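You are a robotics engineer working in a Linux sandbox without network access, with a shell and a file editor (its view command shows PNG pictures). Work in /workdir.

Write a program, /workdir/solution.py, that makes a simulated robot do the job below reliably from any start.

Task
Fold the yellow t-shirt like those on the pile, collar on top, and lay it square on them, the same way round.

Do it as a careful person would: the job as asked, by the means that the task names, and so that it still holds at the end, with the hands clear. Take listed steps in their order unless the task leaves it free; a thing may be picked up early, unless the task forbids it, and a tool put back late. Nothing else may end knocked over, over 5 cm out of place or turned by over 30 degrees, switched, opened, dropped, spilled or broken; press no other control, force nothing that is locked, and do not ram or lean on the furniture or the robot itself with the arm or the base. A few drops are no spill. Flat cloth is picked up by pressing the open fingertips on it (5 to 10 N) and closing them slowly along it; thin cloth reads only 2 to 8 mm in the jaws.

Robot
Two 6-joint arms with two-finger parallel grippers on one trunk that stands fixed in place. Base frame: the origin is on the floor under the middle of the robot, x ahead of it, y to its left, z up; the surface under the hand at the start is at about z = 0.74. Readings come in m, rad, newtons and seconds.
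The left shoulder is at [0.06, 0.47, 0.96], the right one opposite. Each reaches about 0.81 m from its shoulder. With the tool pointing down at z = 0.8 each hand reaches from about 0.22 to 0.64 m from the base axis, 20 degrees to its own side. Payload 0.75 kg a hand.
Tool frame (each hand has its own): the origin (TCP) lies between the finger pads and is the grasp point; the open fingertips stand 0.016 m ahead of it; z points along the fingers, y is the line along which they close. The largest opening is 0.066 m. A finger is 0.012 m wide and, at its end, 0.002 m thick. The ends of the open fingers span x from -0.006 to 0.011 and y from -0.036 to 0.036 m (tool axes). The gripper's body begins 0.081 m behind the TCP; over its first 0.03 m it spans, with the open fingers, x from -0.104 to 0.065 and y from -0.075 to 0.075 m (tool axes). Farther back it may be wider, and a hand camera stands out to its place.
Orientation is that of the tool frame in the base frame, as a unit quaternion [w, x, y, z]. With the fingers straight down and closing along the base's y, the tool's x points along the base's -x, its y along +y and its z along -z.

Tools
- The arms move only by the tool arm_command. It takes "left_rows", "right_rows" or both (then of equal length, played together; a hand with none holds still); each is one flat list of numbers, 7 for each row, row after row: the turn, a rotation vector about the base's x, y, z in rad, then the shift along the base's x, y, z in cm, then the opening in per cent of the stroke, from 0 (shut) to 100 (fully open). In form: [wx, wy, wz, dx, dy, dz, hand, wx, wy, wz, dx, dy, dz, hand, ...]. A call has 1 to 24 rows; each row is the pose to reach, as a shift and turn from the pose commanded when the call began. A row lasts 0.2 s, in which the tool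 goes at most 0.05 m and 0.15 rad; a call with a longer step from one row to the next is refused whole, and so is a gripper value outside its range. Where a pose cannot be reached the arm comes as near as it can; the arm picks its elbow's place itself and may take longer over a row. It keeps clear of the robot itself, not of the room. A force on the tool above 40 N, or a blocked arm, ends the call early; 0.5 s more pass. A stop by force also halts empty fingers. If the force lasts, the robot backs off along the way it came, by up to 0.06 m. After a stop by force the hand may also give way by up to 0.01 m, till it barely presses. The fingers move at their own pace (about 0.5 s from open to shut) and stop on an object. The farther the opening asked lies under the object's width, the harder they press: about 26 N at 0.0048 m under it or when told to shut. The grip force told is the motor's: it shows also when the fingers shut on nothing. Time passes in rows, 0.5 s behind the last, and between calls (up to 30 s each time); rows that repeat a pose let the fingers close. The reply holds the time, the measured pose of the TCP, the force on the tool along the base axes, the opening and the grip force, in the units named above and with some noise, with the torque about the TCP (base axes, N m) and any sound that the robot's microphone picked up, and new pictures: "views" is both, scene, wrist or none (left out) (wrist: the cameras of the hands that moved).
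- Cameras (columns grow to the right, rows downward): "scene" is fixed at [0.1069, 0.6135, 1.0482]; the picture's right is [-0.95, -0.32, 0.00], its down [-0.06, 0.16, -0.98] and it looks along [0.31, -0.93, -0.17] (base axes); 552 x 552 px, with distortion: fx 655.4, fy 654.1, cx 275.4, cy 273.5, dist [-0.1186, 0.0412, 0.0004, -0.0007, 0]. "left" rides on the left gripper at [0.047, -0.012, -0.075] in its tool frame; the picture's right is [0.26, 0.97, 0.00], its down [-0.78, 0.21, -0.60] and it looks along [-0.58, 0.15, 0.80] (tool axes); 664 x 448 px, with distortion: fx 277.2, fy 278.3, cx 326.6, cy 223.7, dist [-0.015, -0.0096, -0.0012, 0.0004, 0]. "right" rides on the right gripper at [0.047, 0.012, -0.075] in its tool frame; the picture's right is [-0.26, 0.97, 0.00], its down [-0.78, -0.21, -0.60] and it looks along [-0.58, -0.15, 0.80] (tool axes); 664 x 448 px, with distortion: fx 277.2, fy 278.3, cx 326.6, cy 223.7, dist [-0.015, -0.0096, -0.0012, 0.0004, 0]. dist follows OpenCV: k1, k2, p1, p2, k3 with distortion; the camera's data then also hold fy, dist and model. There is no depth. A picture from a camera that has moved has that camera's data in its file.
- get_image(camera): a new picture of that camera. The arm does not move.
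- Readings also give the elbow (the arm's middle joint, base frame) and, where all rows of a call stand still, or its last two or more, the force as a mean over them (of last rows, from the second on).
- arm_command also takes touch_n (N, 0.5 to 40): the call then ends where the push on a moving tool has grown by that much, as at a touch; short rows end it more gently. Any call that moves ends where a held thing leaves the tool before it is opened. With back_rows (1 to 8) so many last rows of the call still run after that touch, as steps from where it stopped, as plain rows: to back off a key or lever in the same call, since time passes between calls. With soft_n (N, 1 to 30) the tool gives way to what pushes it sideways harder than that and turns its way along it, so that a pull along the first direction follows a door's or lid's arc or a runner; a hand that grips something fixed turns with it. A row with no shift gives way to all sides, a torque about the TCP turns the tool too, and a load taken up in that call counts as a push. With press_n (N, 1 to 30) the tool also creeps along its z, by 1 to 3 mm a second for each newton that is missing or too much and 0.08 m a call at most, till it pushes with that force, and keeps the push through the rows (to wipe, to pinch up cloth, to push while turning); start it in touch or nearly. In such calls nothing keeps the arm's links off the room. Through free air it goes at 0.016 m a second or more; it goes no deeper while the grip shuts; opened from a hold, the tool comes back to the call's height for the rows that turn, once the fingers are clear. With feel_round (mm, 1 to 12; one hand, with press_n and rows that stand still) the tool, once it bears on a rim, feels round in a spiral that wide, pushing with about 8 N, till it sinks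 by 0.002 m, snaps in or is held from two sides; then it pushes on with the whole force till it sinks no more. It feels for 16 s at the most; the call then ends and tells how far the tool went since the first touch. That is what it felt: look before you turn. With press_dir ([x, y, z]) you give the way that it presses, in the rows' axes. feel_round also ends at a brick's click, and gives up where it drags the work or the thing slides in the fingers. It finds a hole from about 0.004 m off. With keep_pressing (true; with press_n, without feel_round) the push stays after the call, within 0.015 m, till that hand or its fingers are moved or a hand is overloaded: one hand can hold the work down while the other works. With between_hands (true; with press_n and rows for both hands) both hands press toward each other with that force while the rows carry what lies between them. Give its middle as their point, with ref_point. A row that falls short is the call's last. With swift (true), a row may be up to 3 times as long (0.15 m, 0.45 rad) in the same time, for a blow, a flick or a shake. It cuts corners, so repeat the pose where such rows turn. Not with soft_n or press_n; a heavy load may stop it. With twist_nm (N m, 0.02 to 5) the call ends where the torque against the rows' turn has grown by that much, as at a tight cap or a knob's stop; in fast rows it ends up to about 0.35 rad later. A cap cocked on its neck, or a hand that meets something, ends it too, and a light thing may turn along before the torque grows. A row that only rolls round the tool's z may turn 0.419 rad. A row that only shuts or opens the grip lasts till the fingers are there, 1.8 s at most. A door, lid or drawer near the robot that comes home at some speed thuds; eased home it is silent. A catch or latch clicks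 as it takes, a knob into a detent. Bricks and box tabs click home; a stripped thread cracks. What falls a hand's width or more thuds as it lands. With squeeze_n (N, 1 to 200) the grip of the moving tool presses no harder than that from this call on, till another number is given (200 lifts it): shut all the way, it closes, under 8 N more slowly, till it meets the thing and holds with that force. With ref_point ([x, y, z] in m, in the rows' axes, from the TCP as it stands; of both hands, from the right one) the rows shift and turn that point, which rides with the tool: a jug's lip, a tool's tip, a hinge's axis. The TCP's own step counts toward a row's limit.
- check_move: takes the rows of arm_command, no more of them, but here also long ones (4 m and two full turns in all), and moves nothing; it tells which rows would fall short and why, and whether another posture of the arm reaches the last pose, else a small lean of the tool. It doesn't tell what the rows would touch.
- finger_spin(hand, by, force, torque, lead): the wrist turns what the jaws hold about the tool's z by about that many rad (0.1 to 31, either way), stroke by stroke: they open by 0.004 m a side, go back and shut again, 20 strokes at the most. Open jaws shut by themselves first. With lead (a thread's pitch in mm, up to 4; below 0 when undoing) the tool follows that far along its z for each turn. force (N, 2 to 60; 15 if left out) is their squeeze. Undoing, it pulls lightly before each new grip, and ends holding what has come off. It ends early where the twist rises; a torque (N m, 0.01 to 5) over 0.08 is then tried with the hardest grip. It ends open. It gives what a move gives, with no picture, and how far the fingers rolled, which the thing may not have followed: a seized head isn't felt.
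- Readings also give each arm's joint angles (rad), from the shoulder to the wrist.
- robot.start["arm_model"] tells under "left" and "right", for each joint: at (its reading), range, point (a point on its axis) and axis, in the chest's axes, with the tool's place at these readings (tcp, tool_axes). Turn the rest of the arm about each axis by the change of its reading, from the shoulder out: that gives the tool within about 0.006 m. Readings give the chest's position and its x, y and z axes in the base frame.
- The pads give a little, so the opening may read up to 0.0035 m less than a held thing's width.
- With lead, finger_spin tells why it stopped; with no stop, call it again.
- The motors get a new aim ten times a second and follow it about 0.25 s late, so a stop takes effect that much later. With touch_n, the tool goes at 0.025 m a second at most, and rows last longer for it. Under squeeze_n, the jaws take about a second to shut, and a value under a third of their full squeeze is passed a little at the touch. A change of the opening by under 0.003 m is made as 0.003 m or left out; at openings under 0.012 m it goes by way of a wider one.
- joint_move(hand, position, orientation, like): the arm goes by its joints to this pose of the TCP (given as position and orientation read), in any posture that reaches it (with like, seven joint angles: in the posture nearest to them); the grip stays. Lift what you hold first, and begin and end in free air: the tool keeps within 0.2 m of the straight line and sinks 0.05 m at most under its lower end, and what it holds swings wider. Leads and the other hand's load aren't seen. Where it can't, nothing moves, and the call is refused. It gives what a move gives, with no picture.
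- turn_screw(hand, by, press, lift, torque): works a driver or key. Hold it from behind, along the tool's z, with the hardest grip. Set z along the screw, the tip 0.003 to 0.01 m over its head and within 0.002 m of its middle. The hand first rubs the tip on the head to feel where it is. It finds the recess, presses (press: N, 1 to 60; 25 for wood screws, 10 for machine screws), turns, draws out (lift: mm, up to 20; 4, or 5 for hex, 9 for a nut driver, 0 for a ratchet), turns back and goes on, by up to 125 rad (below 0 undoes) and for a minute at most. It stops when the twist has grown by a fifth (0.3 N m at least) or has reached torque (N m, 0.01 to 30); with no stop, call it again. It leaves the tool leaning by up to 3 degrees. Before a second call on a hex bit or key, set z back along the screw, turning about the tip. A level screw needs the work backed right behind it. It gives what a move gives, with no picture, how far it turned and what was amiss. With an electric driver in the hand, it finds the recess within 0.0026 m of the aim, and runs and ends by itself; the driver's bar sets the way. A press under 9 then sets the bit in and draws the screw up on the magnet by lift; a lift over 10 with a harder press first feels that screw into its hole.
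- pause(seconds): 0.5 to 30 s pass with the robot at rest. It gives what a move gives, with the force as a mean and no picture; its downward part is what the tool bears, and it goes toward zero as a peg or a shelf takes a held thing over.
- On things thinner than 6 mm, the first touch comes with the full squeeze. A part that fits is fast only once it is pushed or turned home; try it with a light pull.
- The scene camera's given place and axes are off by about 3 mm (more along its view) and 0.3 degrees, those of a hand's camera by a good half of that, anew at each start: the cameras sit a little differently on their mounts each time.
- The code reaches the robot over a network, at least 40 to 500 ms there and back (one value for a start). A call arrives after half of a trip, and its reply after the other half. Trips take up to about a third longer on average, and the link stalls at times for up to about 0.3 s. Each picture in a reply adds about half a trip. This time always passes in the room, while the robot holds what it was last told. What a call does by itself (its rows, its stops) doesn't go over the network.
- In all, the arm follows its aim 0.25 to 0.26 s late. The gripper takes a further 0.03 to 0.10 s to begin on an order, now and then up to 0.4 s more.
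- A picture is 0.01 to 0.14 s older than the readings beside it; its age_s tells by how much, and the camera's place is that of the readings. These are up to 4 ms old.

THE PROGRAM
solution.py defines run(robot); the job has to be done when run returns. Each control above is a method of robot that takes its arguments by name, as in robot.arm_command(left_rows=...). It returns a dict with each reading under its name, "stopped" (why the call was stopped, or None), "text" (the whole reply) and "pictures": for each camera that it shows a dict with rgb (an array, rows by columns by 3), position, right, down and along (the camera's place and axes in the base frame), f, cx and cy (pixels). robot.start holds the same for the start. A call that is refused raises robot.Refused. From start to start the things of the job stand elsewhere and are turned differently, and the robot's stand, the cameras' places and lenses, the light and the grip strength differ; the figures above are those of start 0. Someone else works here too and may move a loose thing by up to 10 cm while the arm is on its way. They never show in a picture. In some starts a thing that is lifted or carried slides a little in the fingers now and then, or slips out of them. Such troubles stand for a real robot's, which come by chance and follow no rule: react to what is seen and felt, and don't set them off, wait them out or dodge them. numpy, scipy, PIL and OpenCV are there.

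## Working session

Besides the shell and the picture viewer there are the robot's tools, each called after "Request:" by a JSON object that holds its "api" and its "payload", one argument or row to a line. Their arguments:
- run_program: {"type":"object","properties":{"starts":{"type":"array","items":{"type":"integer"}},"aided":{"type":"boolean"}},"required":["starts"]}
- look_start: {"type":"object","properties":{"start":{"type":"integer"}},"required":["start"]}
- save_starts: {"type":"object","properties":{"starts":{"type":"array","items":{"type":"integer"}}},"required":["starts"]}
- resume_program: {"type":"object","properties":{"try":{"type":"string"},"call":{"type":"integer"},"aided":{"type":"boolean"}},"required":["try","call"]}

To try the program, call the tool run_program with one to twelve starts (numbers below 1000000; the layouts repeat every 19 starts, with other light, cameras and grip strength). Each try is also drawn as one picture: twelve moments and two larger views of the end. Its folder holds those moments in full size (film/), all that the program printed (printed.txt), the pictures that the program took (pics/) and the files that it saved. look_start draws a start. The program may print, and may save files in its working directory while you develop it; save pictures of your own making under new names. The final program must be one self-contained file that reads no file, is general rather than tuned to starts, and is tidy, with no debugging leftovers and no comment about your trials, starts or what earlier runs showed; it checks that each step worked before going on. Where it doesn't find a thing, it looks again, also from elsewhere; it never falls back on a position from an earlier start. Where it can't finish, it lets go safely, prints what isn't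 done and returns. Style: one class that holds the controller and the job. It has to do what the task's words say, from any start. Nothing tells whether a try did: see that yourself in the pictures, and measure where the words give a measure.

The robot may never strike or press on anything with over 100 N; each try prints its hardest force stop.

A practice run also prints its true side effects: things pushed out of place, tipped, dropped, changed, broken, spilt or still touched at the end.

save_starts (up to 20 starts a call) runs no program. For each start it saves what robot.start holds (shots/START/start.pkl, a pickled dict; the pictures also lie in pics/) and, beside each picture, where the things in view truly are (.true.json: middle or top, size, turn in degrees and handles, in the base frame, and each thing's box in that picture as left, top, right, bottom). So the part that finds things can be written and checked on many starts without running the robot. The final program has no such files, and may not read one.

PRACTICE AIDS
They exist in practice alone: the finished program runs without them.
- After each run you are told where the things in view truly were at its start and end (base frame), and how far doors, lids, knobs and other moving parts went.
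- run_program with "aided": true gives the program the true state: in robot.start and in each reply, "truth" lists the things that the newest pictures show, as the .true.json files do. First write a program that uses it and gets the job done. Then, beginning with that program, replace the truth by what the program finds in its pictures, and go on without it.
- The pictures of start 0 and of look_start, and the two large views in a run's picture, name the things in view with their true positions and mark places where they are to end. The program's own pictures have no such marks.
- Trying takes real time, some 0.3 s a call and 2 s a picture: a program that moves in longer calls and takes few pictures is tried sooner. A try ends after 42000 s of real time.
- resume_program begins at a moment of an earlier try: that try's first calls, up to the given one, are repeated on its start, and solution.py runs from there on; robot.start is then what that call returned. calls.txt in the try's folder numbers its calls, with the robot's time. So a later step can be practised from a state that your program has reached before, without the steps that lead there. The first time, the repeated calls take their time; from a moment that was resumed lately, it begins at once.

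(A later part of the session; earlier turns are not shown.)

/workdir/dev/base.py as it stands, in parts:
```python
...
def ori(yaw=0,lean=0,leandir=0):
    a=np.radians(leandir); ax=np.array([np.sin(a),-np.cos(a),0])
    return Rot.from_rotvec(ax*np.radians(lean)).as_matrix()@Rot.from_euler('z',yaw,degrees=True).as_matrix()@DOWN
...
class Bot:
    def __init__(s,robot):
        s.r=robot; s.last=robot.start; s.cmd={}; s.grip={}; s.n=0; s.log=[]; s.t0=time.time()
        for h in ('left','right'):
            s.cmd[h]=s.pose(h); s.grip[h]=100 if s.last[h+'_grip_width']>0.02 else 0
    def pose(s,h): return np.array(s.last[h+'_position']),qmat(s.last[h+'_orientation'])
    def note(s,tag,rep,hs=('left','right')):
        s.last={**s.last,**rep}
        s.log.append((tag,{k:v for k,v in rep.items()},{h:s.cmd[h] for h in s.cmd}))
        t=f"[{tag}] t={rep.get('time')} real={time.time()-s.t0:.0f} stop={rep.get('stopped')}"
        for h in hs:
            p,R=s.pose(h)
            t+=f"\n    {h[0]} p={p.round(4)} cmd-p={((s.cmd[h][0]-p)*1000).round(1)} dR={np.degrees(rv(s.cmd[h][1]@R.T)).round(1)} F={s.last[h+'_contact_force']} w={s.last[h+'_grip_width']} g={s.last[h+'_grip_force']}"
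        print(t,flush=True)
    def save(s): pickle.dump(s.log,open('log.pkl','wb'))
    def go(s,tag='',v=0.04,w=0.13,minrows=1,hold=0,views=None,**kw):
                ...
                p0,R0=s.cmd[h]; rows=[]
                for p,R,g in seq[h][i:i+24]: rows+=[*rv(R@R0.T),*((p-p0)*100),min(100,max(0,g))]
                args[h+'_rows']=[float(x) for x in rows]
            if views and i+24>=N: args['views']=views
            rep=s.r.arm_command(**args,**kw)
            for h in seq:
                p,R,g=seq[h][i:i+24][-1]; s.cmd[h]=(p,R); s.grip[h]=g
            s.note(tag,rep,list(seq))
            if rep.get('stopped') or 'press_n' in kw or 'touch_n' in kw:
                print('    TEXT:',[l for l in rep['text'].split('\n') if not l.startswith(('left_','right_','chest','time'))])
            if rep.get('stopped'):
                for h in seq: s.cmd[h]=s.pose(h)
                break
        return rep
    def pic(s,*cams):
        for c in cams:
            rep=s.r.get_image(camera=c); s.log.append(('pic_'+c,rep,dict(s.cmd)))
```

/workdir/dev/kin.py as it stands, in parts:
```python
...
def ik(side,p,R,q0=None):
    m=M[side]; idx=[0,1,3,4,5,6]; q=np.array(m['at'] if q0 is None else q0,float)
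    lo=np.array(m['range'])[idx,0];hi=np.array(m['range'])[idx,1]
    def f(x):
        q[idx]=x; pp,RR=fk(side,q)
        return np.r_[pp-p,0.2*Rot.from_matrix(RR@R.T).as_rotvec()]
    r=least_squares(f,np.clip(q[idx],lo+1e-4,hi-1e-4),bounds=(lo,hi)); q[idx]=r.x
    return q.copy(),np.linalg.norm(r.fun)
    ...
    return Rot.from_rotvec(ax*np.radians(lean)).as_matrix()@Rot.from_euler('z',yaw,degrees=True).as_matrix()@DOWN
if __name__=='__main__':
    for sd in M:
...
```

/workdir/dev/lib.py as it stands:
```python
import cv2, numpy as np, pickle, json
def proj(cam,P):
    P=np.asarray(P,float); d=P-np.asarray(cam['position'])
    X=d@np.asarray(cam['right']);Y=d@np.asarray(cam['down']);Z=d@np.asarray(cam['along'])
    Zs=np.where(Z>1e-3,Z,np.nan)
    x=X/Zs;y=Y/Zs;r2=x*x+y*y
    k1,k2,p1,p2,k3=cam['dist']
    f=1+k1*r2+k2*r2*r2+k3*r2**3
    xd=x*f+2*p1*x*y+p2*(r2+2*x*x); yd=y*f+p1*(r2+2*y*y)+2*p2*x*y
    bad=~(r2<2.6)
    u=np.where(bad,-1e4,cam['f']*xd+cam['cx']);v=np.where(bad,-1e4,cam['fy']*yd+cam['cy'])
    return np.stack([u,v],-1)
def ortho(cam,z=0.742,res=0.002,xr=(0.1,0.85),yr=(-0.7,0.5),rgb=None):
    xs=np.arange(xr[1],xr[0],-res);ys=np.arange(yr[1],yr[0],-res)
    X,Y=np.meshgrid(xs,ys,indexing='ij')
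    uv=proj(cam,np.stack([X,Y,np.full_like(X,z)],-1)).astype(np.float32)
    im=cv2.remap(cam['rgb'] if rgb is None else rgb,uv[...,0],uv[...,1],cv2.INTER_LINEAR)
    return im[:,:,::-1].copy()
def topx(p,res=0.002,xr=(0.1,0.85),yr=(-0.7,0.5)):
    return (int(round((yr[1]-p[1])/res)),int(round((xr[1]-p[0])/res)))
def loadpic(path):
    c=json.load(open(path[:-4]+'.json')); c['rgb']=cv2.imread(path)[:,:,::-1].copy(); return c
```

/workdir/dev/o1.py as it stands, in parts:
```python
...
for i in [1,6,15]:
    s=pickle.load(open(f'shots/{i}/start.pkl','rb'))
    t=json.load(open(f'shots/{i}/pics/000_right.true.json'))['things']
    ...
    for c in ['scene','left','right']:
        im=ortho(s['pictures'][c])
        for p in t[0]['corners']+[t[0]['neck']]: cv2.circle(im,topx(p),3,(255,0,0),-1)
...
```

View /workdir/dev/s.png

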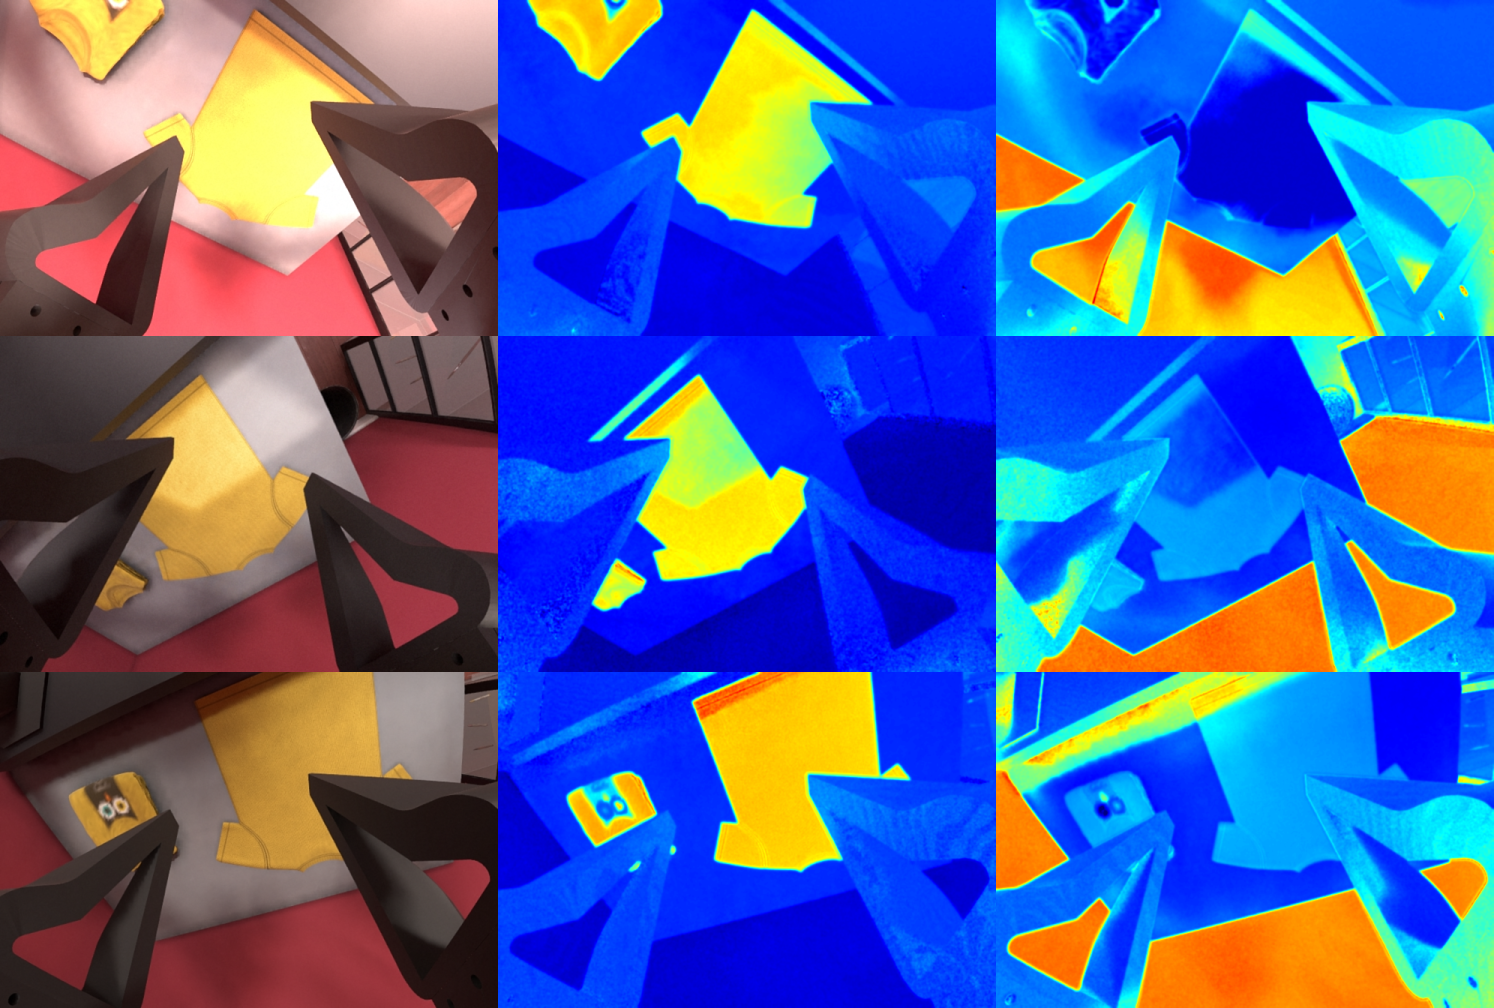

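```bash
cd /workdir; cat > dev/fingers.py <<'E'
import sys; sys.path.insert(0,'dev')
from lib import *
import glob
out=[]
for h in ('left','right'):
    fs=[f for f in glob.glob(f'runs/003_*/pics/00[0-8]_{h}.png')]+glob.glob(f'shots/*/pics/000_{h}.png')
    acc=0
    for f in fs:
        im=cv2.GaussianBlur(cv2.imread(f).astype(np.float32),(0,0),1); B,G,R=im[...,0],im[...,1],im[...,2]
        acc=acc+((R>np.percentile(R,55))|((R-G)/(R+G+10)>0.33)&(R>60))
    acc=acc/len(fs)
    v=cv2.cvtColor(np.clip(acc*700,0,255).astype(np.uint8),cv2.COLOR_GRAY2BGR)
    for x in range(0,664,50): cv2.line(v,(x,0),(x,6),(0,0,255)); cv2.putText(v,str(x),(x,18),0,.35,(0,0,255))
    for y in range(0,448,50): cv2.line(v,(0,y),(6,y),(0,0,255)); cv2.putText(v,str(y),(8,y+4),0,.35,(0,0,255))
    m=(acc<0.06).astype(np.uint8); m=cv2.morphologyEx(m,cv2.MORPH_OPEN,np.ones((5,5)))
    for c in cv2.findContours(m,cv2.RETR_EXTERNAL,cv2.CHAIN_APPROX_NONE)[0]:
        if cv2.contourArea(c)>5000:
            a=cv2.approxPolyDP(cv2.convexHull(c),3,True); print(h,a[:,0].tolist()); print(cv2.approxPolyDP(c,4,True)[:,0].tolist()); cv2.polylines(v,[a],True,(0,255,0))
    out.append(v)
cv2.imwrite('dev/s.png',np.hstack(out))
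E
python3 dev/fingers.py
```

```text
left [[418, 188], [427, 188], [663, 293], [663, 447], [465, 447], [414, 218], [413, 198]]
[[418, 188], [414, 218], [465, 447], [663, 447], [663, 293], [597, 282], [495, 222]]
left [[230, 141], [230, 162], [95, 411], [53, 447], [0, 447], [0, 157]]
[[230, 141], [0, 157], [0, 246], [87, 247], [105, 238], [101, 248], [111, 249], [54, 313], [26, 333], [16, 331], [0, 311], [0, 447], [53, 447], [64, 428], [87, 420], [224, 174]]
right [[230, 190], [237, 203], [218, 315], [186, 447], [0, 447], [0, 293]]
[[230, 190], [150, 232], [121, 240], [69, 279], [0, 293], [0, 447], [186, 447], [237, 214]]
right [[422, 141], [663, 153], [663, 447], [609, 447], [567, 413], [550, 393], [423, 160]]
[[422, 141], [429, 172], [550, 384], [550, 393], [585, 427], [602, 432], [609, 447], [663, 447], [663, 319], [647, 337], [632, 319], [618, 329], [542, 243], [548, 240], [545, 231], [560, 239], [618, 235], [638, 244], [663, 238], [663, 153], [622, 158]]
```

View /workdir/dev/s.png

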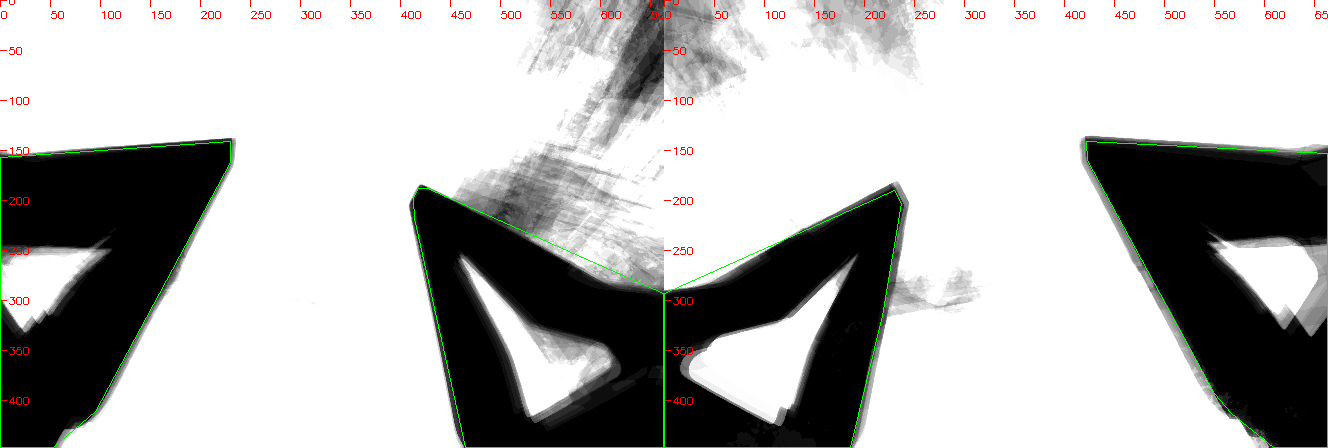

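```bash
cd /workdir; cat > dev/cal.py <<'E'
import sys; sys.path.insert(0,'dev')
from lib import *
from scipy.optimize import least_squares
from scipy.spatial.transform import Rotation as Rot
FA=np.array([(242,124),(242,170),(104,425),(74,448),(0,448),(0,138)]);FB=np.array([(418,171),(400,200),(450,448),(664,448),(664,273),(597,268)])
def freemask(h):
    m=np.full((448,664),255,np.uint8)
    for P in (FA,FB):
        P=P.copy()
        if h=='right': P[:,0]=np.where(P[:,0]==0,664,np.where(P[:,0]==664,0,653-P[:,0]))
        cv2.fillPoly(m,[P],0)
    m[:3]=0;m[-3:]=0;m[:,:3]=0;m[:,-3:]=0
    return m>0
def rays(cam,uv):
    K=np.array([[cam['f'],0,cam['cx']],[0,cam['fy'],cam['cy']],[0,0,1]])
    n=cv2.undistortPoints(np.asarray(uv,np.float64).reshape(-1,1,2),K,np.asarray(cam['dist'],float))[:,0]
    return n[:,:1]*cam['right']+n[:,1:]*cam['down']+np.asarray(cam['along'])
def edges(cam,h):
    f=cv2.GaussianBlur(cam['rgb'].astype(np.float32),(0,0),0.9); R,G,B=f[...,0],f[...,1],f[...,2]
    y=(G-B)/(G+B+10); rd=(R-G)/(R+G+10); fm=freemask(h); out=[]
    for m in ((y>0.2)&(G>45), (rd>0.27)&(y<0.02)):
        pts=[]
        for c in cv2.findContours(m.astype(np.uint8),cv2.RETR_LIST,cv2.CHAIN_APPROX_NONE)[0]:
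            if cv2.contourArea(c)>600:
                c=c[:,0]; pts.append(c[fm[c[:,1],c[:,0]]][::4])
        out.append(np.vstack(pts) if pts else np.zeros((0,2)))
    return out
def polyd(P,poly):
    a=poly;b=np.roll(poly,-1,0);d=b-a
    t=np.clip(((P[:,None]-a)*d).sum(-1)/(d*d).sum(-1),0,1)
    e=P[:,None]-a-t[...,None]*d; D=np.linalg.norm(e,axis=-1); i=D.argmin(1); k=np.arange(len(P))
    return D[k,i]*np.sign(d[i,0]*e[k,i,1]-d[i,1]*e[k,i,0])
HALF=np.array([(.197,.1665),(.465,.1665),(.46,.205),(.543,.252),(.60,.15),(.635,.07),(.648,.05),(.634,.025)])
TAB=np.array([.765,.30,-.66])
def outline(H,y0=-.0223):
    return np.vstack([np.c_[H[:,0],y0+H[:,1]],np.c_[H[::-1,0],y0-H[::-1,1]]])
def hit(cam,r,e,z):
    rr=r@Rot.from_rotvec(e[:3]).as_matrix().T; p=np.asarray(cam['position'])+e[3:6]
    t=(z-p[2])/np.minimum(rr[:,2],-.05); return p[:2]+t[:,None]*rr[:,:2],t
def resid(v,e,H,T):
    P,t=hit(v['cam'],v['ry'],e,.742); a=polyd(P,outline(H))/t
    P,t=hit(v['cam'],v['rr'],e,.739); D=np.c_[P[:,0]-T[0],P[:,1]-T[1],P[:,1]-T[2]]
    b=D[np.arange(len(D)),abs(D).argmin(1)]/t
    return np.r_[a,b]*277
def fitview(v,H,T,e0=None,scales=(15,6,2,1)):
    e=np.zeros(6) if e0 is None else e0
    for s in scales:
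        def f(e):
            r=resid(v,e,H,T)/s
            return np.r_[np.sign(r)*np.sqrt(np.log1p(r*r)),e[3:]/(.003 if s>3 else .02)]
        e=least_squares(f,e,x_scale=[.01]*3+[.003]*3,max_nfev=25).x
    return e
def mkview(cam,h):
    y,r=edges(cam,h)
    return dict(cam=cam,h=h,ry=rays(cam,y) if len(y) else np.zeros((0,3)),rr=rays(cam,r) if len(r) else np.zeros((0,3)))
if __name__=='__main__':
    V=[]
    for st in (1,6,15,8):
        L=pickle.load(open(f'runs/003_start{st}/log.pkl','rb'))
        for tag,rep,cmd in L[:9]:
            for h in ('left','right'):
                v=mkview(rep['pictures'][h],h); v.update(st=st,tag=tag,rep={k:x for k,x in rep.items() if k!='pictures'}); V.append(v)
    H,T=HALF.copy(),TAB.copy()
    G=[v for v in V if v['tag'] in('v1','v3','v6')]
    for v in G: v['e']=fitview(v,H,T)
    for it in range(6):
        def f(x):
            HH=x[:16].reshape(-1,2); r=np.concatenate([resid(v,v['e'],HH,x[16:]) for v in G])/1.5
            return np.r_[np.sign(r)*np.sqrt(np.log1p(r*r)),(HH[0]-[.196,.1675])*3e4,(HH[3]-[.543,.2535])*3e4]
        x=least_squares(f,np.r_[H.ravel(),T],x_scale=.003,max_nfev=6).x; H=x[:16].reshape(-1,2);T=x[16:]
        for v in G: v['e']=fitview(v,H,T,v['e'],(2,1))
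        print(H.round(4).tolist(),T.round(4),flush=True)
    for v in V: v['e']=fitview(v,H,T)
    pickle.dump((V,H,T),open('dev/cal.pkl','wb'))
E
time python3 dev/cal.py; cat > dev/cal2.py <<'E'
from cal import *
V,H,T=pickle.load(open('dev/cal.pkl','rb'))
np.set_printoptions(suppress=True,linewidth=200)
for st in (1,15):
  for h in ('left','right'):
    for v in V:
        if v['st']==st and v['h']==h:
            q=v['rep'][h+'_orientation'];R=Rot.from_quat([*q[1:],q[0]]).as_matrix(); e=v['e']
            r=resid(v,e,H,T)
            tcp=np.array(v['rep'][h+'_position']); d=tcp-v['cam']['position']
            et=e[3:]+Rot.from_rotvec(e[:3]).apply(d)-d
            print(st,h[0],v['tag'],'base',np.degrees(e[:3]).round(1),'tool',np.degrees(R.T@e[:3]).round(1),'cam',(e[3:]*1e3).round(0),'tcp',(et*1e3).round(0),'in %.2f'%np.mean(abs(r)<1.5))
E
python3 dev/cal2.py
```

```text
[[0.1961, 0.1675], [0.4644, 0.1657], [0.4449, 0.2078], [0.543, 0.2535], [0.5974, 0.162], [0.639, 0.0631], [0.6478, 0.0564], [0.634, 0.0207]] [ 0.7645  0.3191 -0.6596]
[[0.196, 0.1675], [0.4631, 0.1659], [0.4452, 0.2089], [0.543, 0.2535], [0.5959, 0.1672], [0.6413, 0.058], [0.6495, 0.0597], [0.6339, 0.0206]] [ 0.7641  0.3217 -0.6593]
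[[0.196, 0.1675], [0.4627, 0.1661], [0.4453, 0.2095], [0.543, 0.2535], [0.5929, 0.1738], [0.6442, 0.0517], [0.8167, 0.4763], [0.6339, 0.0208]] [ 0.7638  0.3232 -0.659 ]
[[0.196, 0.1675], [0.4628, 0.1663], [0.4454, 0.2098], [0.543, 0.2535], [0.592, 0.176], [0.6441, 0.0523], [15.8135, 36.0419], [0.6339, 0.022]] [ 0.7635  0.3243 -0.6588]
[[0.196, 0.1675], [0.4629, 0.1664], [0.4455, 0.2099], [0.543, 0.2535], [0.5915, 0.1774], [0.6441, 0.0524], [94.3747, 216.6991], [0.6339, 0.0225]] [ 0.7633  0.3251 -0.6585]
[[0.196, 0.1675], [0.4629, 0.1665], [0.4457, 0.2101], [0.543, 0.2535], [0.5909, 0.1788], [0.6441, 0.0525], [6.7372, 14.1058], [0.6339, 0.0227]] [ 0.7631  0.3256 -0.6582]
1 l v1 base [ 1.6  1.6 -0.4] tool [-1.6  1.6  0.1] cam [6. 6. 3.] tcp [4. 8. 3.] in 0.93
1 l v2 base [ 1.1  1.9 -0.5] tool [-1.2  1.9  0.1] cam [5. 6. 3.] tcp [2. 8. 3.] in 0.78
1 l v3 base [ 1.9  1.3 -0. ] tool [-0.2  2.2 -0.1] cam [5. 6. 4.] tcp [3. 9. 2.] in 0.68
1 l v4 base [ 1.5  1.7 -0.2] tool [-1.4  1.7 -0.2] cam [4. 3. 2.] tcp [1. 5. 1.] in 0.89
1 l v5 base [1.1 1.2 0. ] tool [-1.6  0.1  0. ] cam [ 1.  6. -4.] tcp [-0.  7. -4.] in 0.65
1 l v6 base [0.9 1.2 0.2] tool [-1.2 -1.  -0.2] cam [ 3.  8. -4.] tcp [ 1.  9. -4.] in 0.63
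1 l v7 base [ 2.1  2.  -0. ] tool [-0.7 -2.7  0.6] cam [ 8. -8.  3.] tcp [ 5. -5.  5.] in 0.57
1 l v8 base [-19.4  36.9 -83.1] tool [-32.8  21.1  84.4] cam [31. 90.  8.] tcp [39. 68. -3.] in 0.13
1 l v9 base [ 1.6  1.5 -0.4] tool [-1.7  1.5  0.1] cam [6. 7. 3.] tcp [3. 9. 3.] in 0.95
1 r v1 base [-3.2 -0.7 -4.8] tool [ 2.2 -0.7  5.4] cam [ 8.  7. -0.] tcp [8. 0. 1.] in 0.73
1 r v2 base [-3.9 -0.2 -4.6] tool [ 2.2 -0.3  5.6] cam [6. 6. 2.] tcp [ 5. -2.  3.] in 0.59
1 r v3 base [-2.3 -1.7 -4.7] tool [2.1 0.5 5.1] cam [ 1.  5. -1.] tcp [ 5. -1. -0.] in 0.56
1 r v4 base [-2.9 -0.3 -3.4] tool [ 2.1 -0.3  3.9] cam [4. 3. 2.] tcp [ 4. -3.  3.] in 0.56
1 r v5 base [-1.  -0.6 -4.4] tool [ 0.5 -2.5  3.8] cam [ 4.  2. -2.] tcp [ 2. -2. -1.] in 0.88
1 r v6 base [-0.8  0.2 -4.4] tool [-1.  -2.3  3.8] cam [ 7.  4. -0.] tcp [ 4.  2. -0.] in 0.68
1 r v7 base [-2.3 -0.1 -4.5] tool [-2.  -2.9  3.6] cam [ 4.  8. -1.] tcp [ 2.  6. -0.] in 0.47
1 r v8 base [-12.    6.9 -10.9] tool [  7.5 -12.1  10.4] cam [ 19. 257. 119.] tcp [  0. 247. 134.] in 0.37
1 r v9 base [-2.9 -0.9 -4.9] tool [ 2.  -0.9  5.3] cam [ 7.  7. -1.] tcp [7. 0. 0.] in 0.77
15 l v1 base [-1.7  0.6 -3. ] tool [1.  0.6 3.3] cam [-2.  6.  7.] tcp [-2.  1.  6.] in 0.86
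15 l v2 base [-2.1  0.4 -3. ] tool [1.1 0.4 3.6] cam [1. 6. 8.] tcp [1. 2. 8.] in 0.70
15 l v3 base [-1.4  0.9 -2.9] tool [ 1.1 -0.4  3.1] cam [-2.  4.  5.] tcp [-5.  1.  5.] in 0.70
15 l v4 base [-1.5 -0.1 -1.9] tool [ 1.1 -0.1  2.2] cam [-1.  1.  1.] tcp [-1. -2.  0.] in 0.88
15 l v5 base [-0.5 -0.3 -2.5] tool [0.6 0.9 2.3] cam [-5.  3.  2.] tcp [-4.  1.  2.] in 0.70
15 l v6 base [-5.4  3.6 -3.7] tool [-4.2  6.1  0.4] cam [28. 51. 26.] tcp [24. 42. 23.] in 0.34
15 l v7 base [-3.2 -0.5 -2.6] tool [-1.6  3.6  1.5] cam [-9. 25. -0.] tcp [-7. 20. -2.] in 0.64
15 l v8 base [-13.3  35.4 -77.1] tool [-31.7  14.7  78.4] cam [30. 49. 19.] tcp [43. 34. 10.] in 0.15
15 l v9 base [-1.5  0.6 -3.1] tool [1.  0.6 3.3] cam [-3.  6.  6.] tcp [-3.  2.  6.] in 0.77
15 r v1 base [ 2.4 -0.1 -4.6] tool [-3.3 -0.1  4.1] cam [0. 8. 6.] tcp [-1.  9.  6.] in 0.38
15 r v2 base [ 1.7 -0.8 -4.6] tool [-3.1 -0.8  3.9] cam [2. 6. 5.] tcp [2. 7. 5.] in 0.36
15 r v3 base [ 3.  -0.2 -4.3] tool [-2.4 -2.5  4. ] cam [-6.  7.  3.] tcp [-5.  9.  4.] in 0.42
15 r v4 base [ 2.8 -1.1 -5. ] tool [-3.8 -1.2  4.3] cam [ 0.  5. -1.] tcp [ 1.  6. -1.] in 0.60
15 r v5 base [ 4.7  3.7 -4. ] tool [-0.4  4.4  5.7] cam [24.  8. 43.] tcp [18. 12. 38.] in 0.44
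15 r v6 base [ 4.5  0.8 -3.6] tool [-0.5  2.9  5. ] cam [ 1. -1. 13.] tcp [-1.  4. 11.] in 0.51
15 r v7 base [ 5.5 -0.7 -3.5] tool [1.3 4.1 4.9] cam [  1. -21.  20.] tcp [  0. -12.  17.] in 0.27
15 r v8 base [ -8.4 -13.2  86.4] tool [-17.2  -7.1 -85.9] cam [-95. -13. 182.] tcp [-17.  28. 196.] in 0.08
15 r v9 base [ 2.6 -0.  -4.5] tool [-3.4 -0.   4. ] cam [-1.  8.  6.] tcp [-2. 10.  5.] in 0.39
real	0m21.980s
user	0m24.719s
sys	0m0.340s
```

```bash
cd /workdir; python3 - <<'E'
import pickle
keys={i:tuple(pickle.load(open(f'shots/{i}/start.pkl','rb'))['pictures']['scene']['position'][:2].round(3).tolist()) for i in range(19)}
src=open('dev/base.py').read()
src=src.replace("        print(t,flush=True)","        s.f.write(t+'\\n'); s.f.flush()").replace("s.t0=time.time()","s.t0=time.time(); s.f=open('trace.txt','w')")
src=src.replace("""            if rep.get('stopped') or 'press_n' in kw or 'touch_n' in kw:
                print('    TEXT:',[l for l in rep['text'].split('\\n') if not l.startswith(('left_','right_','chest','time'))])
            if rep.get('stopped'):
                for h in seq: s.cmd[h]=s.pose(h)
                break""","""            odd=[l for l in rep['text'].split('\\n') if not l.startswith(('left_','right_','chest','time','left joints','right joints'))]
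            if odd: s.f.write('    TEXT: '+str(odd)+'\\n'); print(tag,str(odd)[:150])
            if rep.get('stopped') or 'out of reach' in rep['text']:
                for h in seq: s.cmd[h]=s.pose(h)
                break""")
src+=f"KEYS={keys}\n"+'''
def which(robot):
    p=robot.get_image(camera='scene')['pictures']['scene']['position'][:2] if 'scene' not in robot.start.get('pictures',{}) else robot.start['pictures']['scene']['position'][:2]
    return min(KEYS,key=lambda k:np.linalg.norm(np.array(KEYS[k])-p))
SH={'left':np.array([.06,.47,.96]),'right':np.array([.06,-.47,.96])}
SG={'left':1,'right':-1}
Y0=-.0223
def reach(h,p,yaw,minlean=0,rmax=.575):
    d=np.array(p)-SH[h]; az=np.degrees(np.arctan2(d[1],d[0]))
    for lean in np.arange(minlean,60,1.):
        R=ori(yaw,lean,az)
        if np.linalg.norm(d-.2*R[:,2])<rmax: break
    return R
def view(h):
    s=SG[h]; return ((.30,.16*s,1.12),ori(-50*s,-8,-50*s),100)
def pinch(b,spec,press=7,rows=8):
    """spec: hand -> (shift xy while closing)"""
    b.go('press',**{h:(None,None,None) for h in spec},minrows=7,press_n=press,press_dir=[0,0,-1])
    b.go('pinch',**{h:(b.cmd[h][0]+np.r_[spec[h],0],None,0) for h in spec},minrows=rows,hold=2,press_n=press,press_dir=[0,0,-1],views='both')
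    for h in spec:
        p=b.cmd[h][0].copy(); p[2]=b.pose(h)[0][2]-.006; b.cmd[h]=(p,b.cmd[h][1])
'''
open('dev/base.py','w').write(src)
E
cat > dev/e3.py <<'E'
def arc(h,p0,c,yaw,R0=None,top=.7,end=.018,n=6,g=0):
    p0=np.array(p0); d=p0[1]-c; out=[]
    for u in np.linspace(0,1,n+1)[1:]:
        z=.760+min(abs(d)*top*np.sin(np.pi*u)**1.0+end*u,1)
        p=np.array([p0[0],p0[1]-2*d*u,z]); out.append((p,reach(h,p,yaw) ,g))
    return out
def run(robot):
    b=Bot(robot); k=which(robot); c=Y0+.092
    try:
        P=lambda u,v: np.array([u,Y0+v])
        def dirn(yaw): a=np.radians(yaw); return np.array([-np.sin(a),np.cos(a)])
        # edge point, yaw (closing direction, outward), opening, inner depth, shift fraction, hem
        V={1:(P(.495,.232),24,70,.036,1,False),
           4:(P(.425,.1665),0,70,.036,1,False),
           5:(P(.495,.232),24,70,.036,0,True),
           6:(P(.452,.195),-69,70,-.036,0,False),
           7:(P(.565,.219),-32,70,.036,0,False),
           9:(P(.425,.1665),0,70,.036,0,True),
           12:(P(.495,.232),24,100,.072,.5,False),
           14:(P(.495,.232),24,70,.022,1,False)}[k]
        e,yaw,op,depth,fr,hem=V; w=op*.00066; n=dirn(yaw)*np.sign(depth); depth=abs(depth)
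        mid=e-n*(depth-w/2); spec={'left':-n*fr*w/2}
        a=dict(left=[(np.r_[mid,.83],reach('left',np.r_[mid,.76],yaw),op),(np.r_[mid,.775],None,None)])
        if hem:
            m2=P(.265,.1665-.036+.023); R2=ori(0,16,90)
            R2=ori(90,16,90)
            R2=reach('right',np.r_[m2,.76],0)
            a['right']=[(np.r_[m2,.83],R2,70),(np.r_[m2,.777],None,None)]; spec['right']=np.zeros(2)
            b.go('pre',left=(np.r_[mid,.90],ori(yaw),op),right=((.30,-.1,.90),ori(0),70))
        else: b.go('pre',left=(np.r_[mid,.90],ori(yaw),op),right=view('right'))
        b.go('over',**a)
        pinch(b,spec)
        path={h:arc(h,b.cmd[h][0],c,yaw if h=='left' else 0) for h in spec}
        b.go('up',**{h:path[h][:3] for h in spec},v=.025,views='both')
        b.go('down',**{h:path[h][3:] for h in spec},v=.025,views='both')
        if not hem: b.pic('right')
        b.go('open',**{h:[(None,None,45),(None,None,45),(b.cmd[h][0]+[0,0,.01],None,45),(b.cmd[h][0]+[-.02,.02*SG[h],.07],None,45)] for h in spec})
        b.go('away',left=view('left'),right=view('right'),hold=2,views='both')
    finally: b.save()
E
cat dev/base.py dev/e3.py > solution.py; cat > dev/mock.py <<'E'
import sys,pickle,numpy as np,os
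sys.path.insert(0,'/workdir/dev')
from kin import ik,fk,Rot
class Mock:
    class Refused(Exception): pass
    def __init__(s,k,verbose=False):
        s.start=pickle.load(open(f'/workdir/shots/{k}/start.pkl','rb')); s.t=0; s.v=verbose
        s.st={h:[np.array(s.start[h+'_position']),Rot.from_quat(np.roll(s.start[h+'_orientation'],-1)).as_matrix(),np.array(s.start[h+'_joint angles'])] for h in ('left','right')}; s.n=0
    def arm_command(s,views=None,press_n=None,**kw):
        s.n+=1
        for h in ('left','right'):
            rows=kw.get(h+'_rows')
            if rows is None: continue
            rows=np.array(rows).reshape(-1,7); assert len(rows)<=24; p0,R0,q=s.st[h]; pp,RR=p0,R0; n=len(rows)
            for i,r in enumerate(rows):
                p=p0+r[3:6]/100; R=Rot.from_rotvec(r[:3]).as_matrix()@R0
                assert np.linalg.norm(p-pp)<=.0501 and Rot.from_matrix(R@RR.T).magnitude()<=.1501
                pp,RR=p,R; q1,e=ik(h,p,R,q)
                if e>1e-3 or abs(q1-q).max()>.45: print('  call',s.n,h,'row',i,'err %.3f'%e,'jump %.2f'%abs(q1-q).max(),p.round(3),q1.round(2))
                q=q1
            if press_n: p=p.copy(); p[2]=min(p[2],.758)
            s.st[h]=[p,R,q]
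        s.t+=n*.2+.5
        out=dict(s.start); out['time']=s.t; out['text']=''
        for h in s.st:
            out[h+'_position']=s.st[h][0].tolist(); out[h+'_orientation']=np.roll(Rot.from_matrix(s.st[h][1]).as_quat(),1).tolist(); out[h+'_joint angles']=s.st[h][2].tolist()
        return out
    def get_image(s,camera): return s.start
if __name__=='__main__':
    src=open('/workdir/solution.py').read(); os.makedirs('/tmp/mock',exist_ok=True); os.chdir('/tmp/mock')
    for k in sys.argv[1:]:
        ns={}; exec(src,ns); m=Mock(int(k)); ns['run'](m); print('start',k,'time %.1f'%m.t)
E
python3 dev/mock.py 1 4 5 6 7 9 12 14
```

```text
pre ['']
over ['']
press ['']
pinch ['']
up ['']
down ['']
open ['']
away ['']
start 1 time 16.0
pre ['']
over ['']
press ['']
pinch ['']
up ['']
down ['']
open ['']
away ['']
start 4 time 14.0
pre ['']
over ['']
press ['']
pinch ['']
up ['']
down ['']
open ['']
away ['']
start 5 time 17.4
pre ['']
over ['']
press ['']
pinch ['']
up ['']
down ['']
open ['']
away ['']
start 6 time 16.0
pre ['']
over ['']
press ['']
pinch ['']
up ['']
down ['']
open ['']
away ['']
start 7 time 16.4
pre ['']
over ['']
press ['']
pinch ['']
up ['']
down ['']
open ['']
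away ['']
start 9 time 15.4
pre ['']
over ['']
press ['']
pinch ['']
up ['']
down ['']
open ['']
away ['']
start 12 time 15.8
pre ['']
over ['']
press ['']
pinch ['']
up ['']
down ['']
open ['']
away ['']
start 14 time 16.6
```

```bash
cd /workdir; sed -i "s/out\['text'\]=''/out['text']='time'/" dev/mock.py; echo ok
```

```text
ok
```

Request:
{"api": "run_program", "payload": {
  "starts": [1,4,5,6,7,9,12,14],
  "aided": true
}}

```text
start 1: the program ran to its end; ended at 21 s after 9 calls; force stops 0; side effects: none; picture: runs/004_start1/film.png
truly, at the start (base frame, m): yellow t-shirt middle [0.428, -0.022, 0.742], its own corners (two of the hem, then the upper outer ends) [[0.197, -0.189, 0.742], [0.197, 0.144, 0.742], [0.543, 0.23, 0.743], [0.543, -0.274, 0.743]], the middle of its top edge [0.631, -0.022, 0.742], 100% lying open; folded yellow t-shirt middle [0.428, -0.442, 0.771], turned -65.0 degrees; folded yellow t-shirt middle [0.44, -0.446, 0.75], turned -68.0 degrees
truly, at the end (base frame, m): yellow t-shirt middle [0.431, -0.049, 0.745], its own corners (two of the hem, then the upper outer ends) [[0.2, -0.185, 0.742], [0.258, 0.123, 0.743], [0.538, 0.004, 0.766], [0.546, -0.267, 0.742]], the middle of its top edge [0.628, -0.015, 0.742], 80% lying open

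start 4: the program ran to its end; ended at 20 s after 9 calls; force stops 0; side effects: none; picture: runs/004_start4/film.png
truly, at the start (base frame, m): yellow t-shirt middle [0.428, -0.022, 0.742], its own corners (two of the hem, then the upper outer ends) [[0.197, -0.189, 0.742], [0.197, 0.144, 0.742], [0.543, 0.23, 0.743], [0.543, -0.274, 0.743]], the middle of its top edge [0.631, -0.022, 0.742], 100% lying open; folded yellow t-shirt middle [0.354, -0.459, 0.771], turned -87.0 degrees; folded yellow t-shirt middle [0.366, -0.465, 0.75], turned -90.0 degrees
truly, at the end (base frame, m): yellow t-shirt middle [0.425, -0.033, 0.744], its own corners (two of the hem, then the upper outer ends) [[0.199, -0.182, 0.742], [0.208, 0.091, 0.757], [0.464, 0.165, 0.741], [0.541, -0.27, 0.742]], the middle of its top edge [0.628, -0.017, 0.742], 90% lying open

start 5: the program ran to its end; ended at 31 s after 8 calls; force stops 0; side effects: none; picture: runs/004_start5/film.png
truly, at the start (base frame, m): yellow t-shirt middle [0.428, -0.022, 0.742], its own corners (two of the hem, then the upper outer ends) [[0.197, -0.189, 0.742], [0.197, 0.144, 0.742], [0.543, 0.23, 0.743], [0.543, -0.274, 0.743]], the middle of its top edge [0.631, -0.022, 0.742], 100% lying open; folded yellow t-shirt middle [0.359, -0.391, 0.771], turned -101.0 degrees; folded yellow t-shirt middle [0.367, -0.404, 0.75], turned -104.0 degrees
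truly, at the end (base frame, m): yellow t-shirt middle [0.423, -0.048, 0.745], its own corners (two of the hem, then the upper outer ends) [[0.187, -0.162, 0.742], [0.215, 0.055, 0.745], [0.533, -0.107, 0.757], [0.532, -0.259, 0.742]], the middle of its top edge [0.624, -0.009, 0.742], 73% lying open; folded yellow t-shirt middle [0.359, -0.391, 0.771], turned -101.0 degrees; folded yellow t-shirt middle [0.367, -0.404, 0.75], turned -104.0 degrees

start 6: the program ran to its end; ended at 28 s after 9 calls; force stops 0; side effects: none; picture: runs/004_start6/film.png
truly, at the start (base frame, m): yellow t-shirt middle [0.428, -0.022, 0.742], its own corners (two of the hem, then the upper outer ends) [[0.197, -0.189, 0.742], [0.197, 0.144, 0.742], [0.543, 0.23, 0.743], [0.543, -0.274, 0.743]], the middle of its top edge [0.631, -0.022, 0.742], 100% lying open; folded yellow t-shirt middle [0.411, -0.396, 0.771], turned -87.0 degrees; folded yellow t-shirt middle [0.423, -0.402, 0.75], turned -90.0 degrees
truly, at the end (base frame, m): yellow t-shirt middle [0.425, -0.053, 0.746], its own corners (two of the hem, then the upper outer ends) [[0.197, -0.188, 0.742], [0.251, 0.118, 0.744], [0.433, 0.027, 0.755], [0.545, -0.272, 0.742]], the middle of its top edge [0.627, -0.018, 0.742], 78% lying open; folded yellow t-shirt middle [0.411, -0.396, 0.771], turned -87.0 degrees

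start 7: the program ran to its end; ended at 19 s after 9 calls; force stops 0; side effects: none; picture: runs/004_start7/film.png
truly, at the start (base frame, m): yellow t-shirt middle [0.428, -0.022, 0.742], its own corners (two of the hem, then the upper outer ends) [[0.197, -0.189, 0.742], [0.197, 0.144, 0.742], [0.543, 0.23, 0.743], [0.543, -0.274, 0.743]], the middle of its top edge [0.631, -0.022, 0.742], 100% lying open; folded yellow t-shirt middle [0.338, -0.36, 0.771], turned -90.0 degrees; folded yellow t-shirt middle [0.349, -0.369, 0.75], turned -93.0 degrees
truly, at the end (base frame, m): yellow t-shirt middle [0.442, -0.049, 0.746], its own corners (two of the hem, then the upper outer ends) [[0.205, -0.17, 0.742], [0.231, 0.045, 0.761], [0.566, -0.016, 0.75], [0.548, -0.263, 0.741]], the middle of its top edge [0.638, -0.014, 0.742], 72% lying open; folded yellow t-shirt middle [0.338, -0.36, 0.771], turned -90.0 degrees; folded yellow t-shirt middle [0.349, -0.369, 0.75], turned -93.0 degrees

start 9: the program ran to its end; ended at 24 s after 8 calls; force stops 0; side effects: none; picture: runs/004_start9/film.png
truly, at the start (base frame, m): yellow t-shirt middle [0.428, -0.022, 0.742], its own corners (two of the hem, then the upper outer ends) [[0.197, -0.189, 0.742], [0.197, 0.144, 0.742], [0.543, 0.23, 0.743], [0.543, -0.274, 0.743]], the middle of its top edge [0.631, -0.022, 0.742], 100% lying open; folded yellow t-shirt middle [0.42, -0.429, 0.771], turned -78.0 degrees; folded yellow t-shirt middle [0.433, -0.428, 0.75], turned -81.0 degrees
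truly, at the end (base frame, m): yellow t-shirt middle [0.419, -0.03, 0.745], its own corners (two of the hem, then the upper outer ends) [[0.185, -0.161, 0.742], [0.26, 0.143, 0.743], [0.449, 0.133, 0.741], [0.529, -0.262, 0.742]], the middle of its top edge [0.623, -0.012, 0.742], 83% lying open

start 12: the program ran to its end; ended at 22 s after 9 calls; force stops 0; side effects: none; picture: runs/004_start12/film.png
truly, at the start (base frame, m): yellow t-shirt middle [0.428, -0.022, 0.742], its own corners (two of the hem, then the upper outer ends) [[0.197, -0.189, 0.742], [0.197, 0.144, 0.742], [0.543, 0.23, 0.743], [0.543, -0.274, 0.743]], the middle of its top edge [0.631, -0.022, 0.742], 100% lying open; folded yellow t-shirt middle [0.408, -0.432, 0.771], turned -93.0 degrees; folded yellow t-shirt middle [0.418, -0.443, 0.75], turned -95.0 degrees
truly, at the end (base frame, m): yellow t-shirt middle [0.434, -0.049, 0.746], its own corners (two of the hem, then the upper outer ends) [[0.206, -0.183, 0.742], [0.212, 0.038, 0.746], [0.561, -0.003, 0.761], [0.554, -0.256, 0.741]], the middle of its top edge [0.632, -0.001, 0.742], 73% lying open

start 14: the program ran to its end; ended at 22 s after 9 calls; force stops 0; side effects: none; picture: runs/004_start14/film.png
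truly, at the start (base frame, m): yellow t-shirt middle [0.428, -0.022, 0.742], its own corners (two of the hem, then the upper outer ends) [[0.197, -0.189, 0.742], [0.197, 0.144, 0.742], [0.543, 0.23, 0.743], [0.543, -0.274, 0.743]], the middle of its top edge [0.631, -0.022, 0.742], 100% lying open; folded yellow t-shirt middle [0.382, -0.425, 0.771], turned -73.0 degrees; folded yellow t-shirt middle [0.395, -0.425, 0.75], turned -75.0 degrees
truly, at the end (base frame, m): yellow t-shirt middle [0.43, -0.054, 0.745], its own corners (two of the hem, then the upper outer ends) [[0.197, -0.187, 0.742], [0.254, 0.119, 0.742], [0.527, -0.011, 0.753], [0.545, -0.272, 0.742]], the middle of its top edge [0.629, -0.019, 0.742], 79% lying open
```

```bash
cd /workdir; cat > dev/cmp.py <<'E'
import sys,cv2,numpy as np,pickle,glob,re
sys.path.insert(0,'dev')
from lib import *
# usage: cmp.py runglob H spec...   spec = tag:cam[:o]  (rows = runs, columns = specs)
runs=sorted(glob.glob('runs/'+sys.argv[1]),key=lambda s:(s[:8],int(re.findall(r'start(\d+)',s)[0])));H=int(sys.argv[2]); rows=[]
specs=[a for a in sys.argv[3:] if not a.startswith('/')]; per=int(([a[1:] for a in sys.argv[3:] if a.startswith('/')] or [1])[0])
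for r in runs:
    L=pickle.load(open(r+'/log.pkl','rb')); row=[]
    for sp in specs:
        a=sp.split(':'); c=[x[1]['pictures'][a[1]] for x in L if x[0]==a[0] and a[1] in (x[1].get('pictures') or {})]
        mode=a[2] if len(a)>2 else ''
        W=int(H*(1 if a[1]=='scene' and mode=='' else 1.0 if mode=='o' else 1.6 if mode=='O' else 1.2 if mode=='c' else 1.48))
        if not c: im=np.zeros((H,W,3),np.uint8)
        else:
            c=c[-1]
            if mode=='o': im=ortho(c,z=.748,res=.56/H,xr=(.15,.71),yr=(-.33,.23))
            elif mode=='O': im=ortho(c,z=.748,res=.56/H,xr=(.15,.71),yr=(-.66,.236))
            elif mode=='c': im=c['rgb'][300::-1,507:147:-1,::-1]
            else: im=c['rgb'][:,:,::-1] if a[1]=='scene' else c['rgb'][::-1,::-1,::-1]
            im=cv2.resize(np.ascontiguousarray(im),(W,H),interpolation=cv2.INTER_AREA)
        cv2.putText(im,r.split('start')[1]+' '+sp,(4,14),0,0.45,(255,255,255),1); row.append(im)
    rows.append(np.hstack(row))
while len(rows)%per: rows.append(np.zeros_like(rows[0]))
cv2.imwrite('dev/s.png',np.vstack([np.hstack(rows[i:i+per]) for i in range(0,len(rows),per)]))
E
python3 dev/cmp.py '004_*' 235 pinch:left:c up:left:c up:scene down:left:c away:scene away:left:o away:right:o; grep -h -A1 -E "^\[(pinch)" runs/004_start{1,4,5,6,7,9,12,14}/trace.txt | grep " l " | cut -c1-150; grep -h -E "^\[away" runs/004_*/trace.txt
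```

```text
    l p=[0.5108 0.1825 0.7584] cmd-p=[-1.2 -5.7 16.6] dR=[ 0.4  0.7 -0.4] F=[-9.1, 6.9, 10.7] w=0.0036 g=6.2
    l p=[0.428  0.1143 0.7567] cmd-p=[-3.  -6.1 18.3] dR=[ 0.7  0.3 -0.3] F=[-6.9, 8.1, 10.5] w=0.0043 g=3.2
    l p=[0.5006 0.1955 0.7569] cmd-p=[-0.4  2.4 18.1] dR=[ 0.9  1.1 -0. ] F=[-3.3, 1.0, 9.6] w=0.0055 g=7.3
    l p=[0.4654 0.1808 0.758 ] cmd-p=[-1.4 -3.5 17. ] dR=[ 0.8 -0.5 -0.2] F=[-1.0, 1.4, 10.0] w=0.0032 g=22.8
    l p=[0.5567 0.1822 0.7571] cmd-p=[ 1.5  3.6 17.9] dR=[1.3 0.1 0.3] F=[-2.0, 0.3, 8.3] w=0.0028 g=32.7
    l p=[0.4239 0.1281 0.757 ] cmd-p=[ 1.1  3.2 18. ] dR=[1.  0.9 0. ] F=[-0.2, 0.2, 9.9] w=0.0031 g=31.8
    l p=[0.5177 0.1632 0.7586] cmd-p=[-0.1 -4.2 16.4] dR=[ 0.2  0.9 -0.1] F=[-8.1, 6.9, 10.8] w=0.0047 g=29.0
    l p=[0.5065 0.1937 0.7561] cmd-p=[-2.6 -4.1 18.9] dR=[ 0.6  0.6 -0.2] F=[-7.1, 5.8, 10.1] w=0.0024 g=26.5
[away] t=20.8 real=392 stop=None
[away] t=21.3 real=439 stop=None
[away] t=21.0 real=383 stop=None
[away] t=19.3 real=337 stop=None
[away] t=30.1 real=565 stop=None
[away] t=27.0 real=486 stop=None
[away] t=18.8 real=380 stop=None
[away] t=24.0 real=469 stop=None
```

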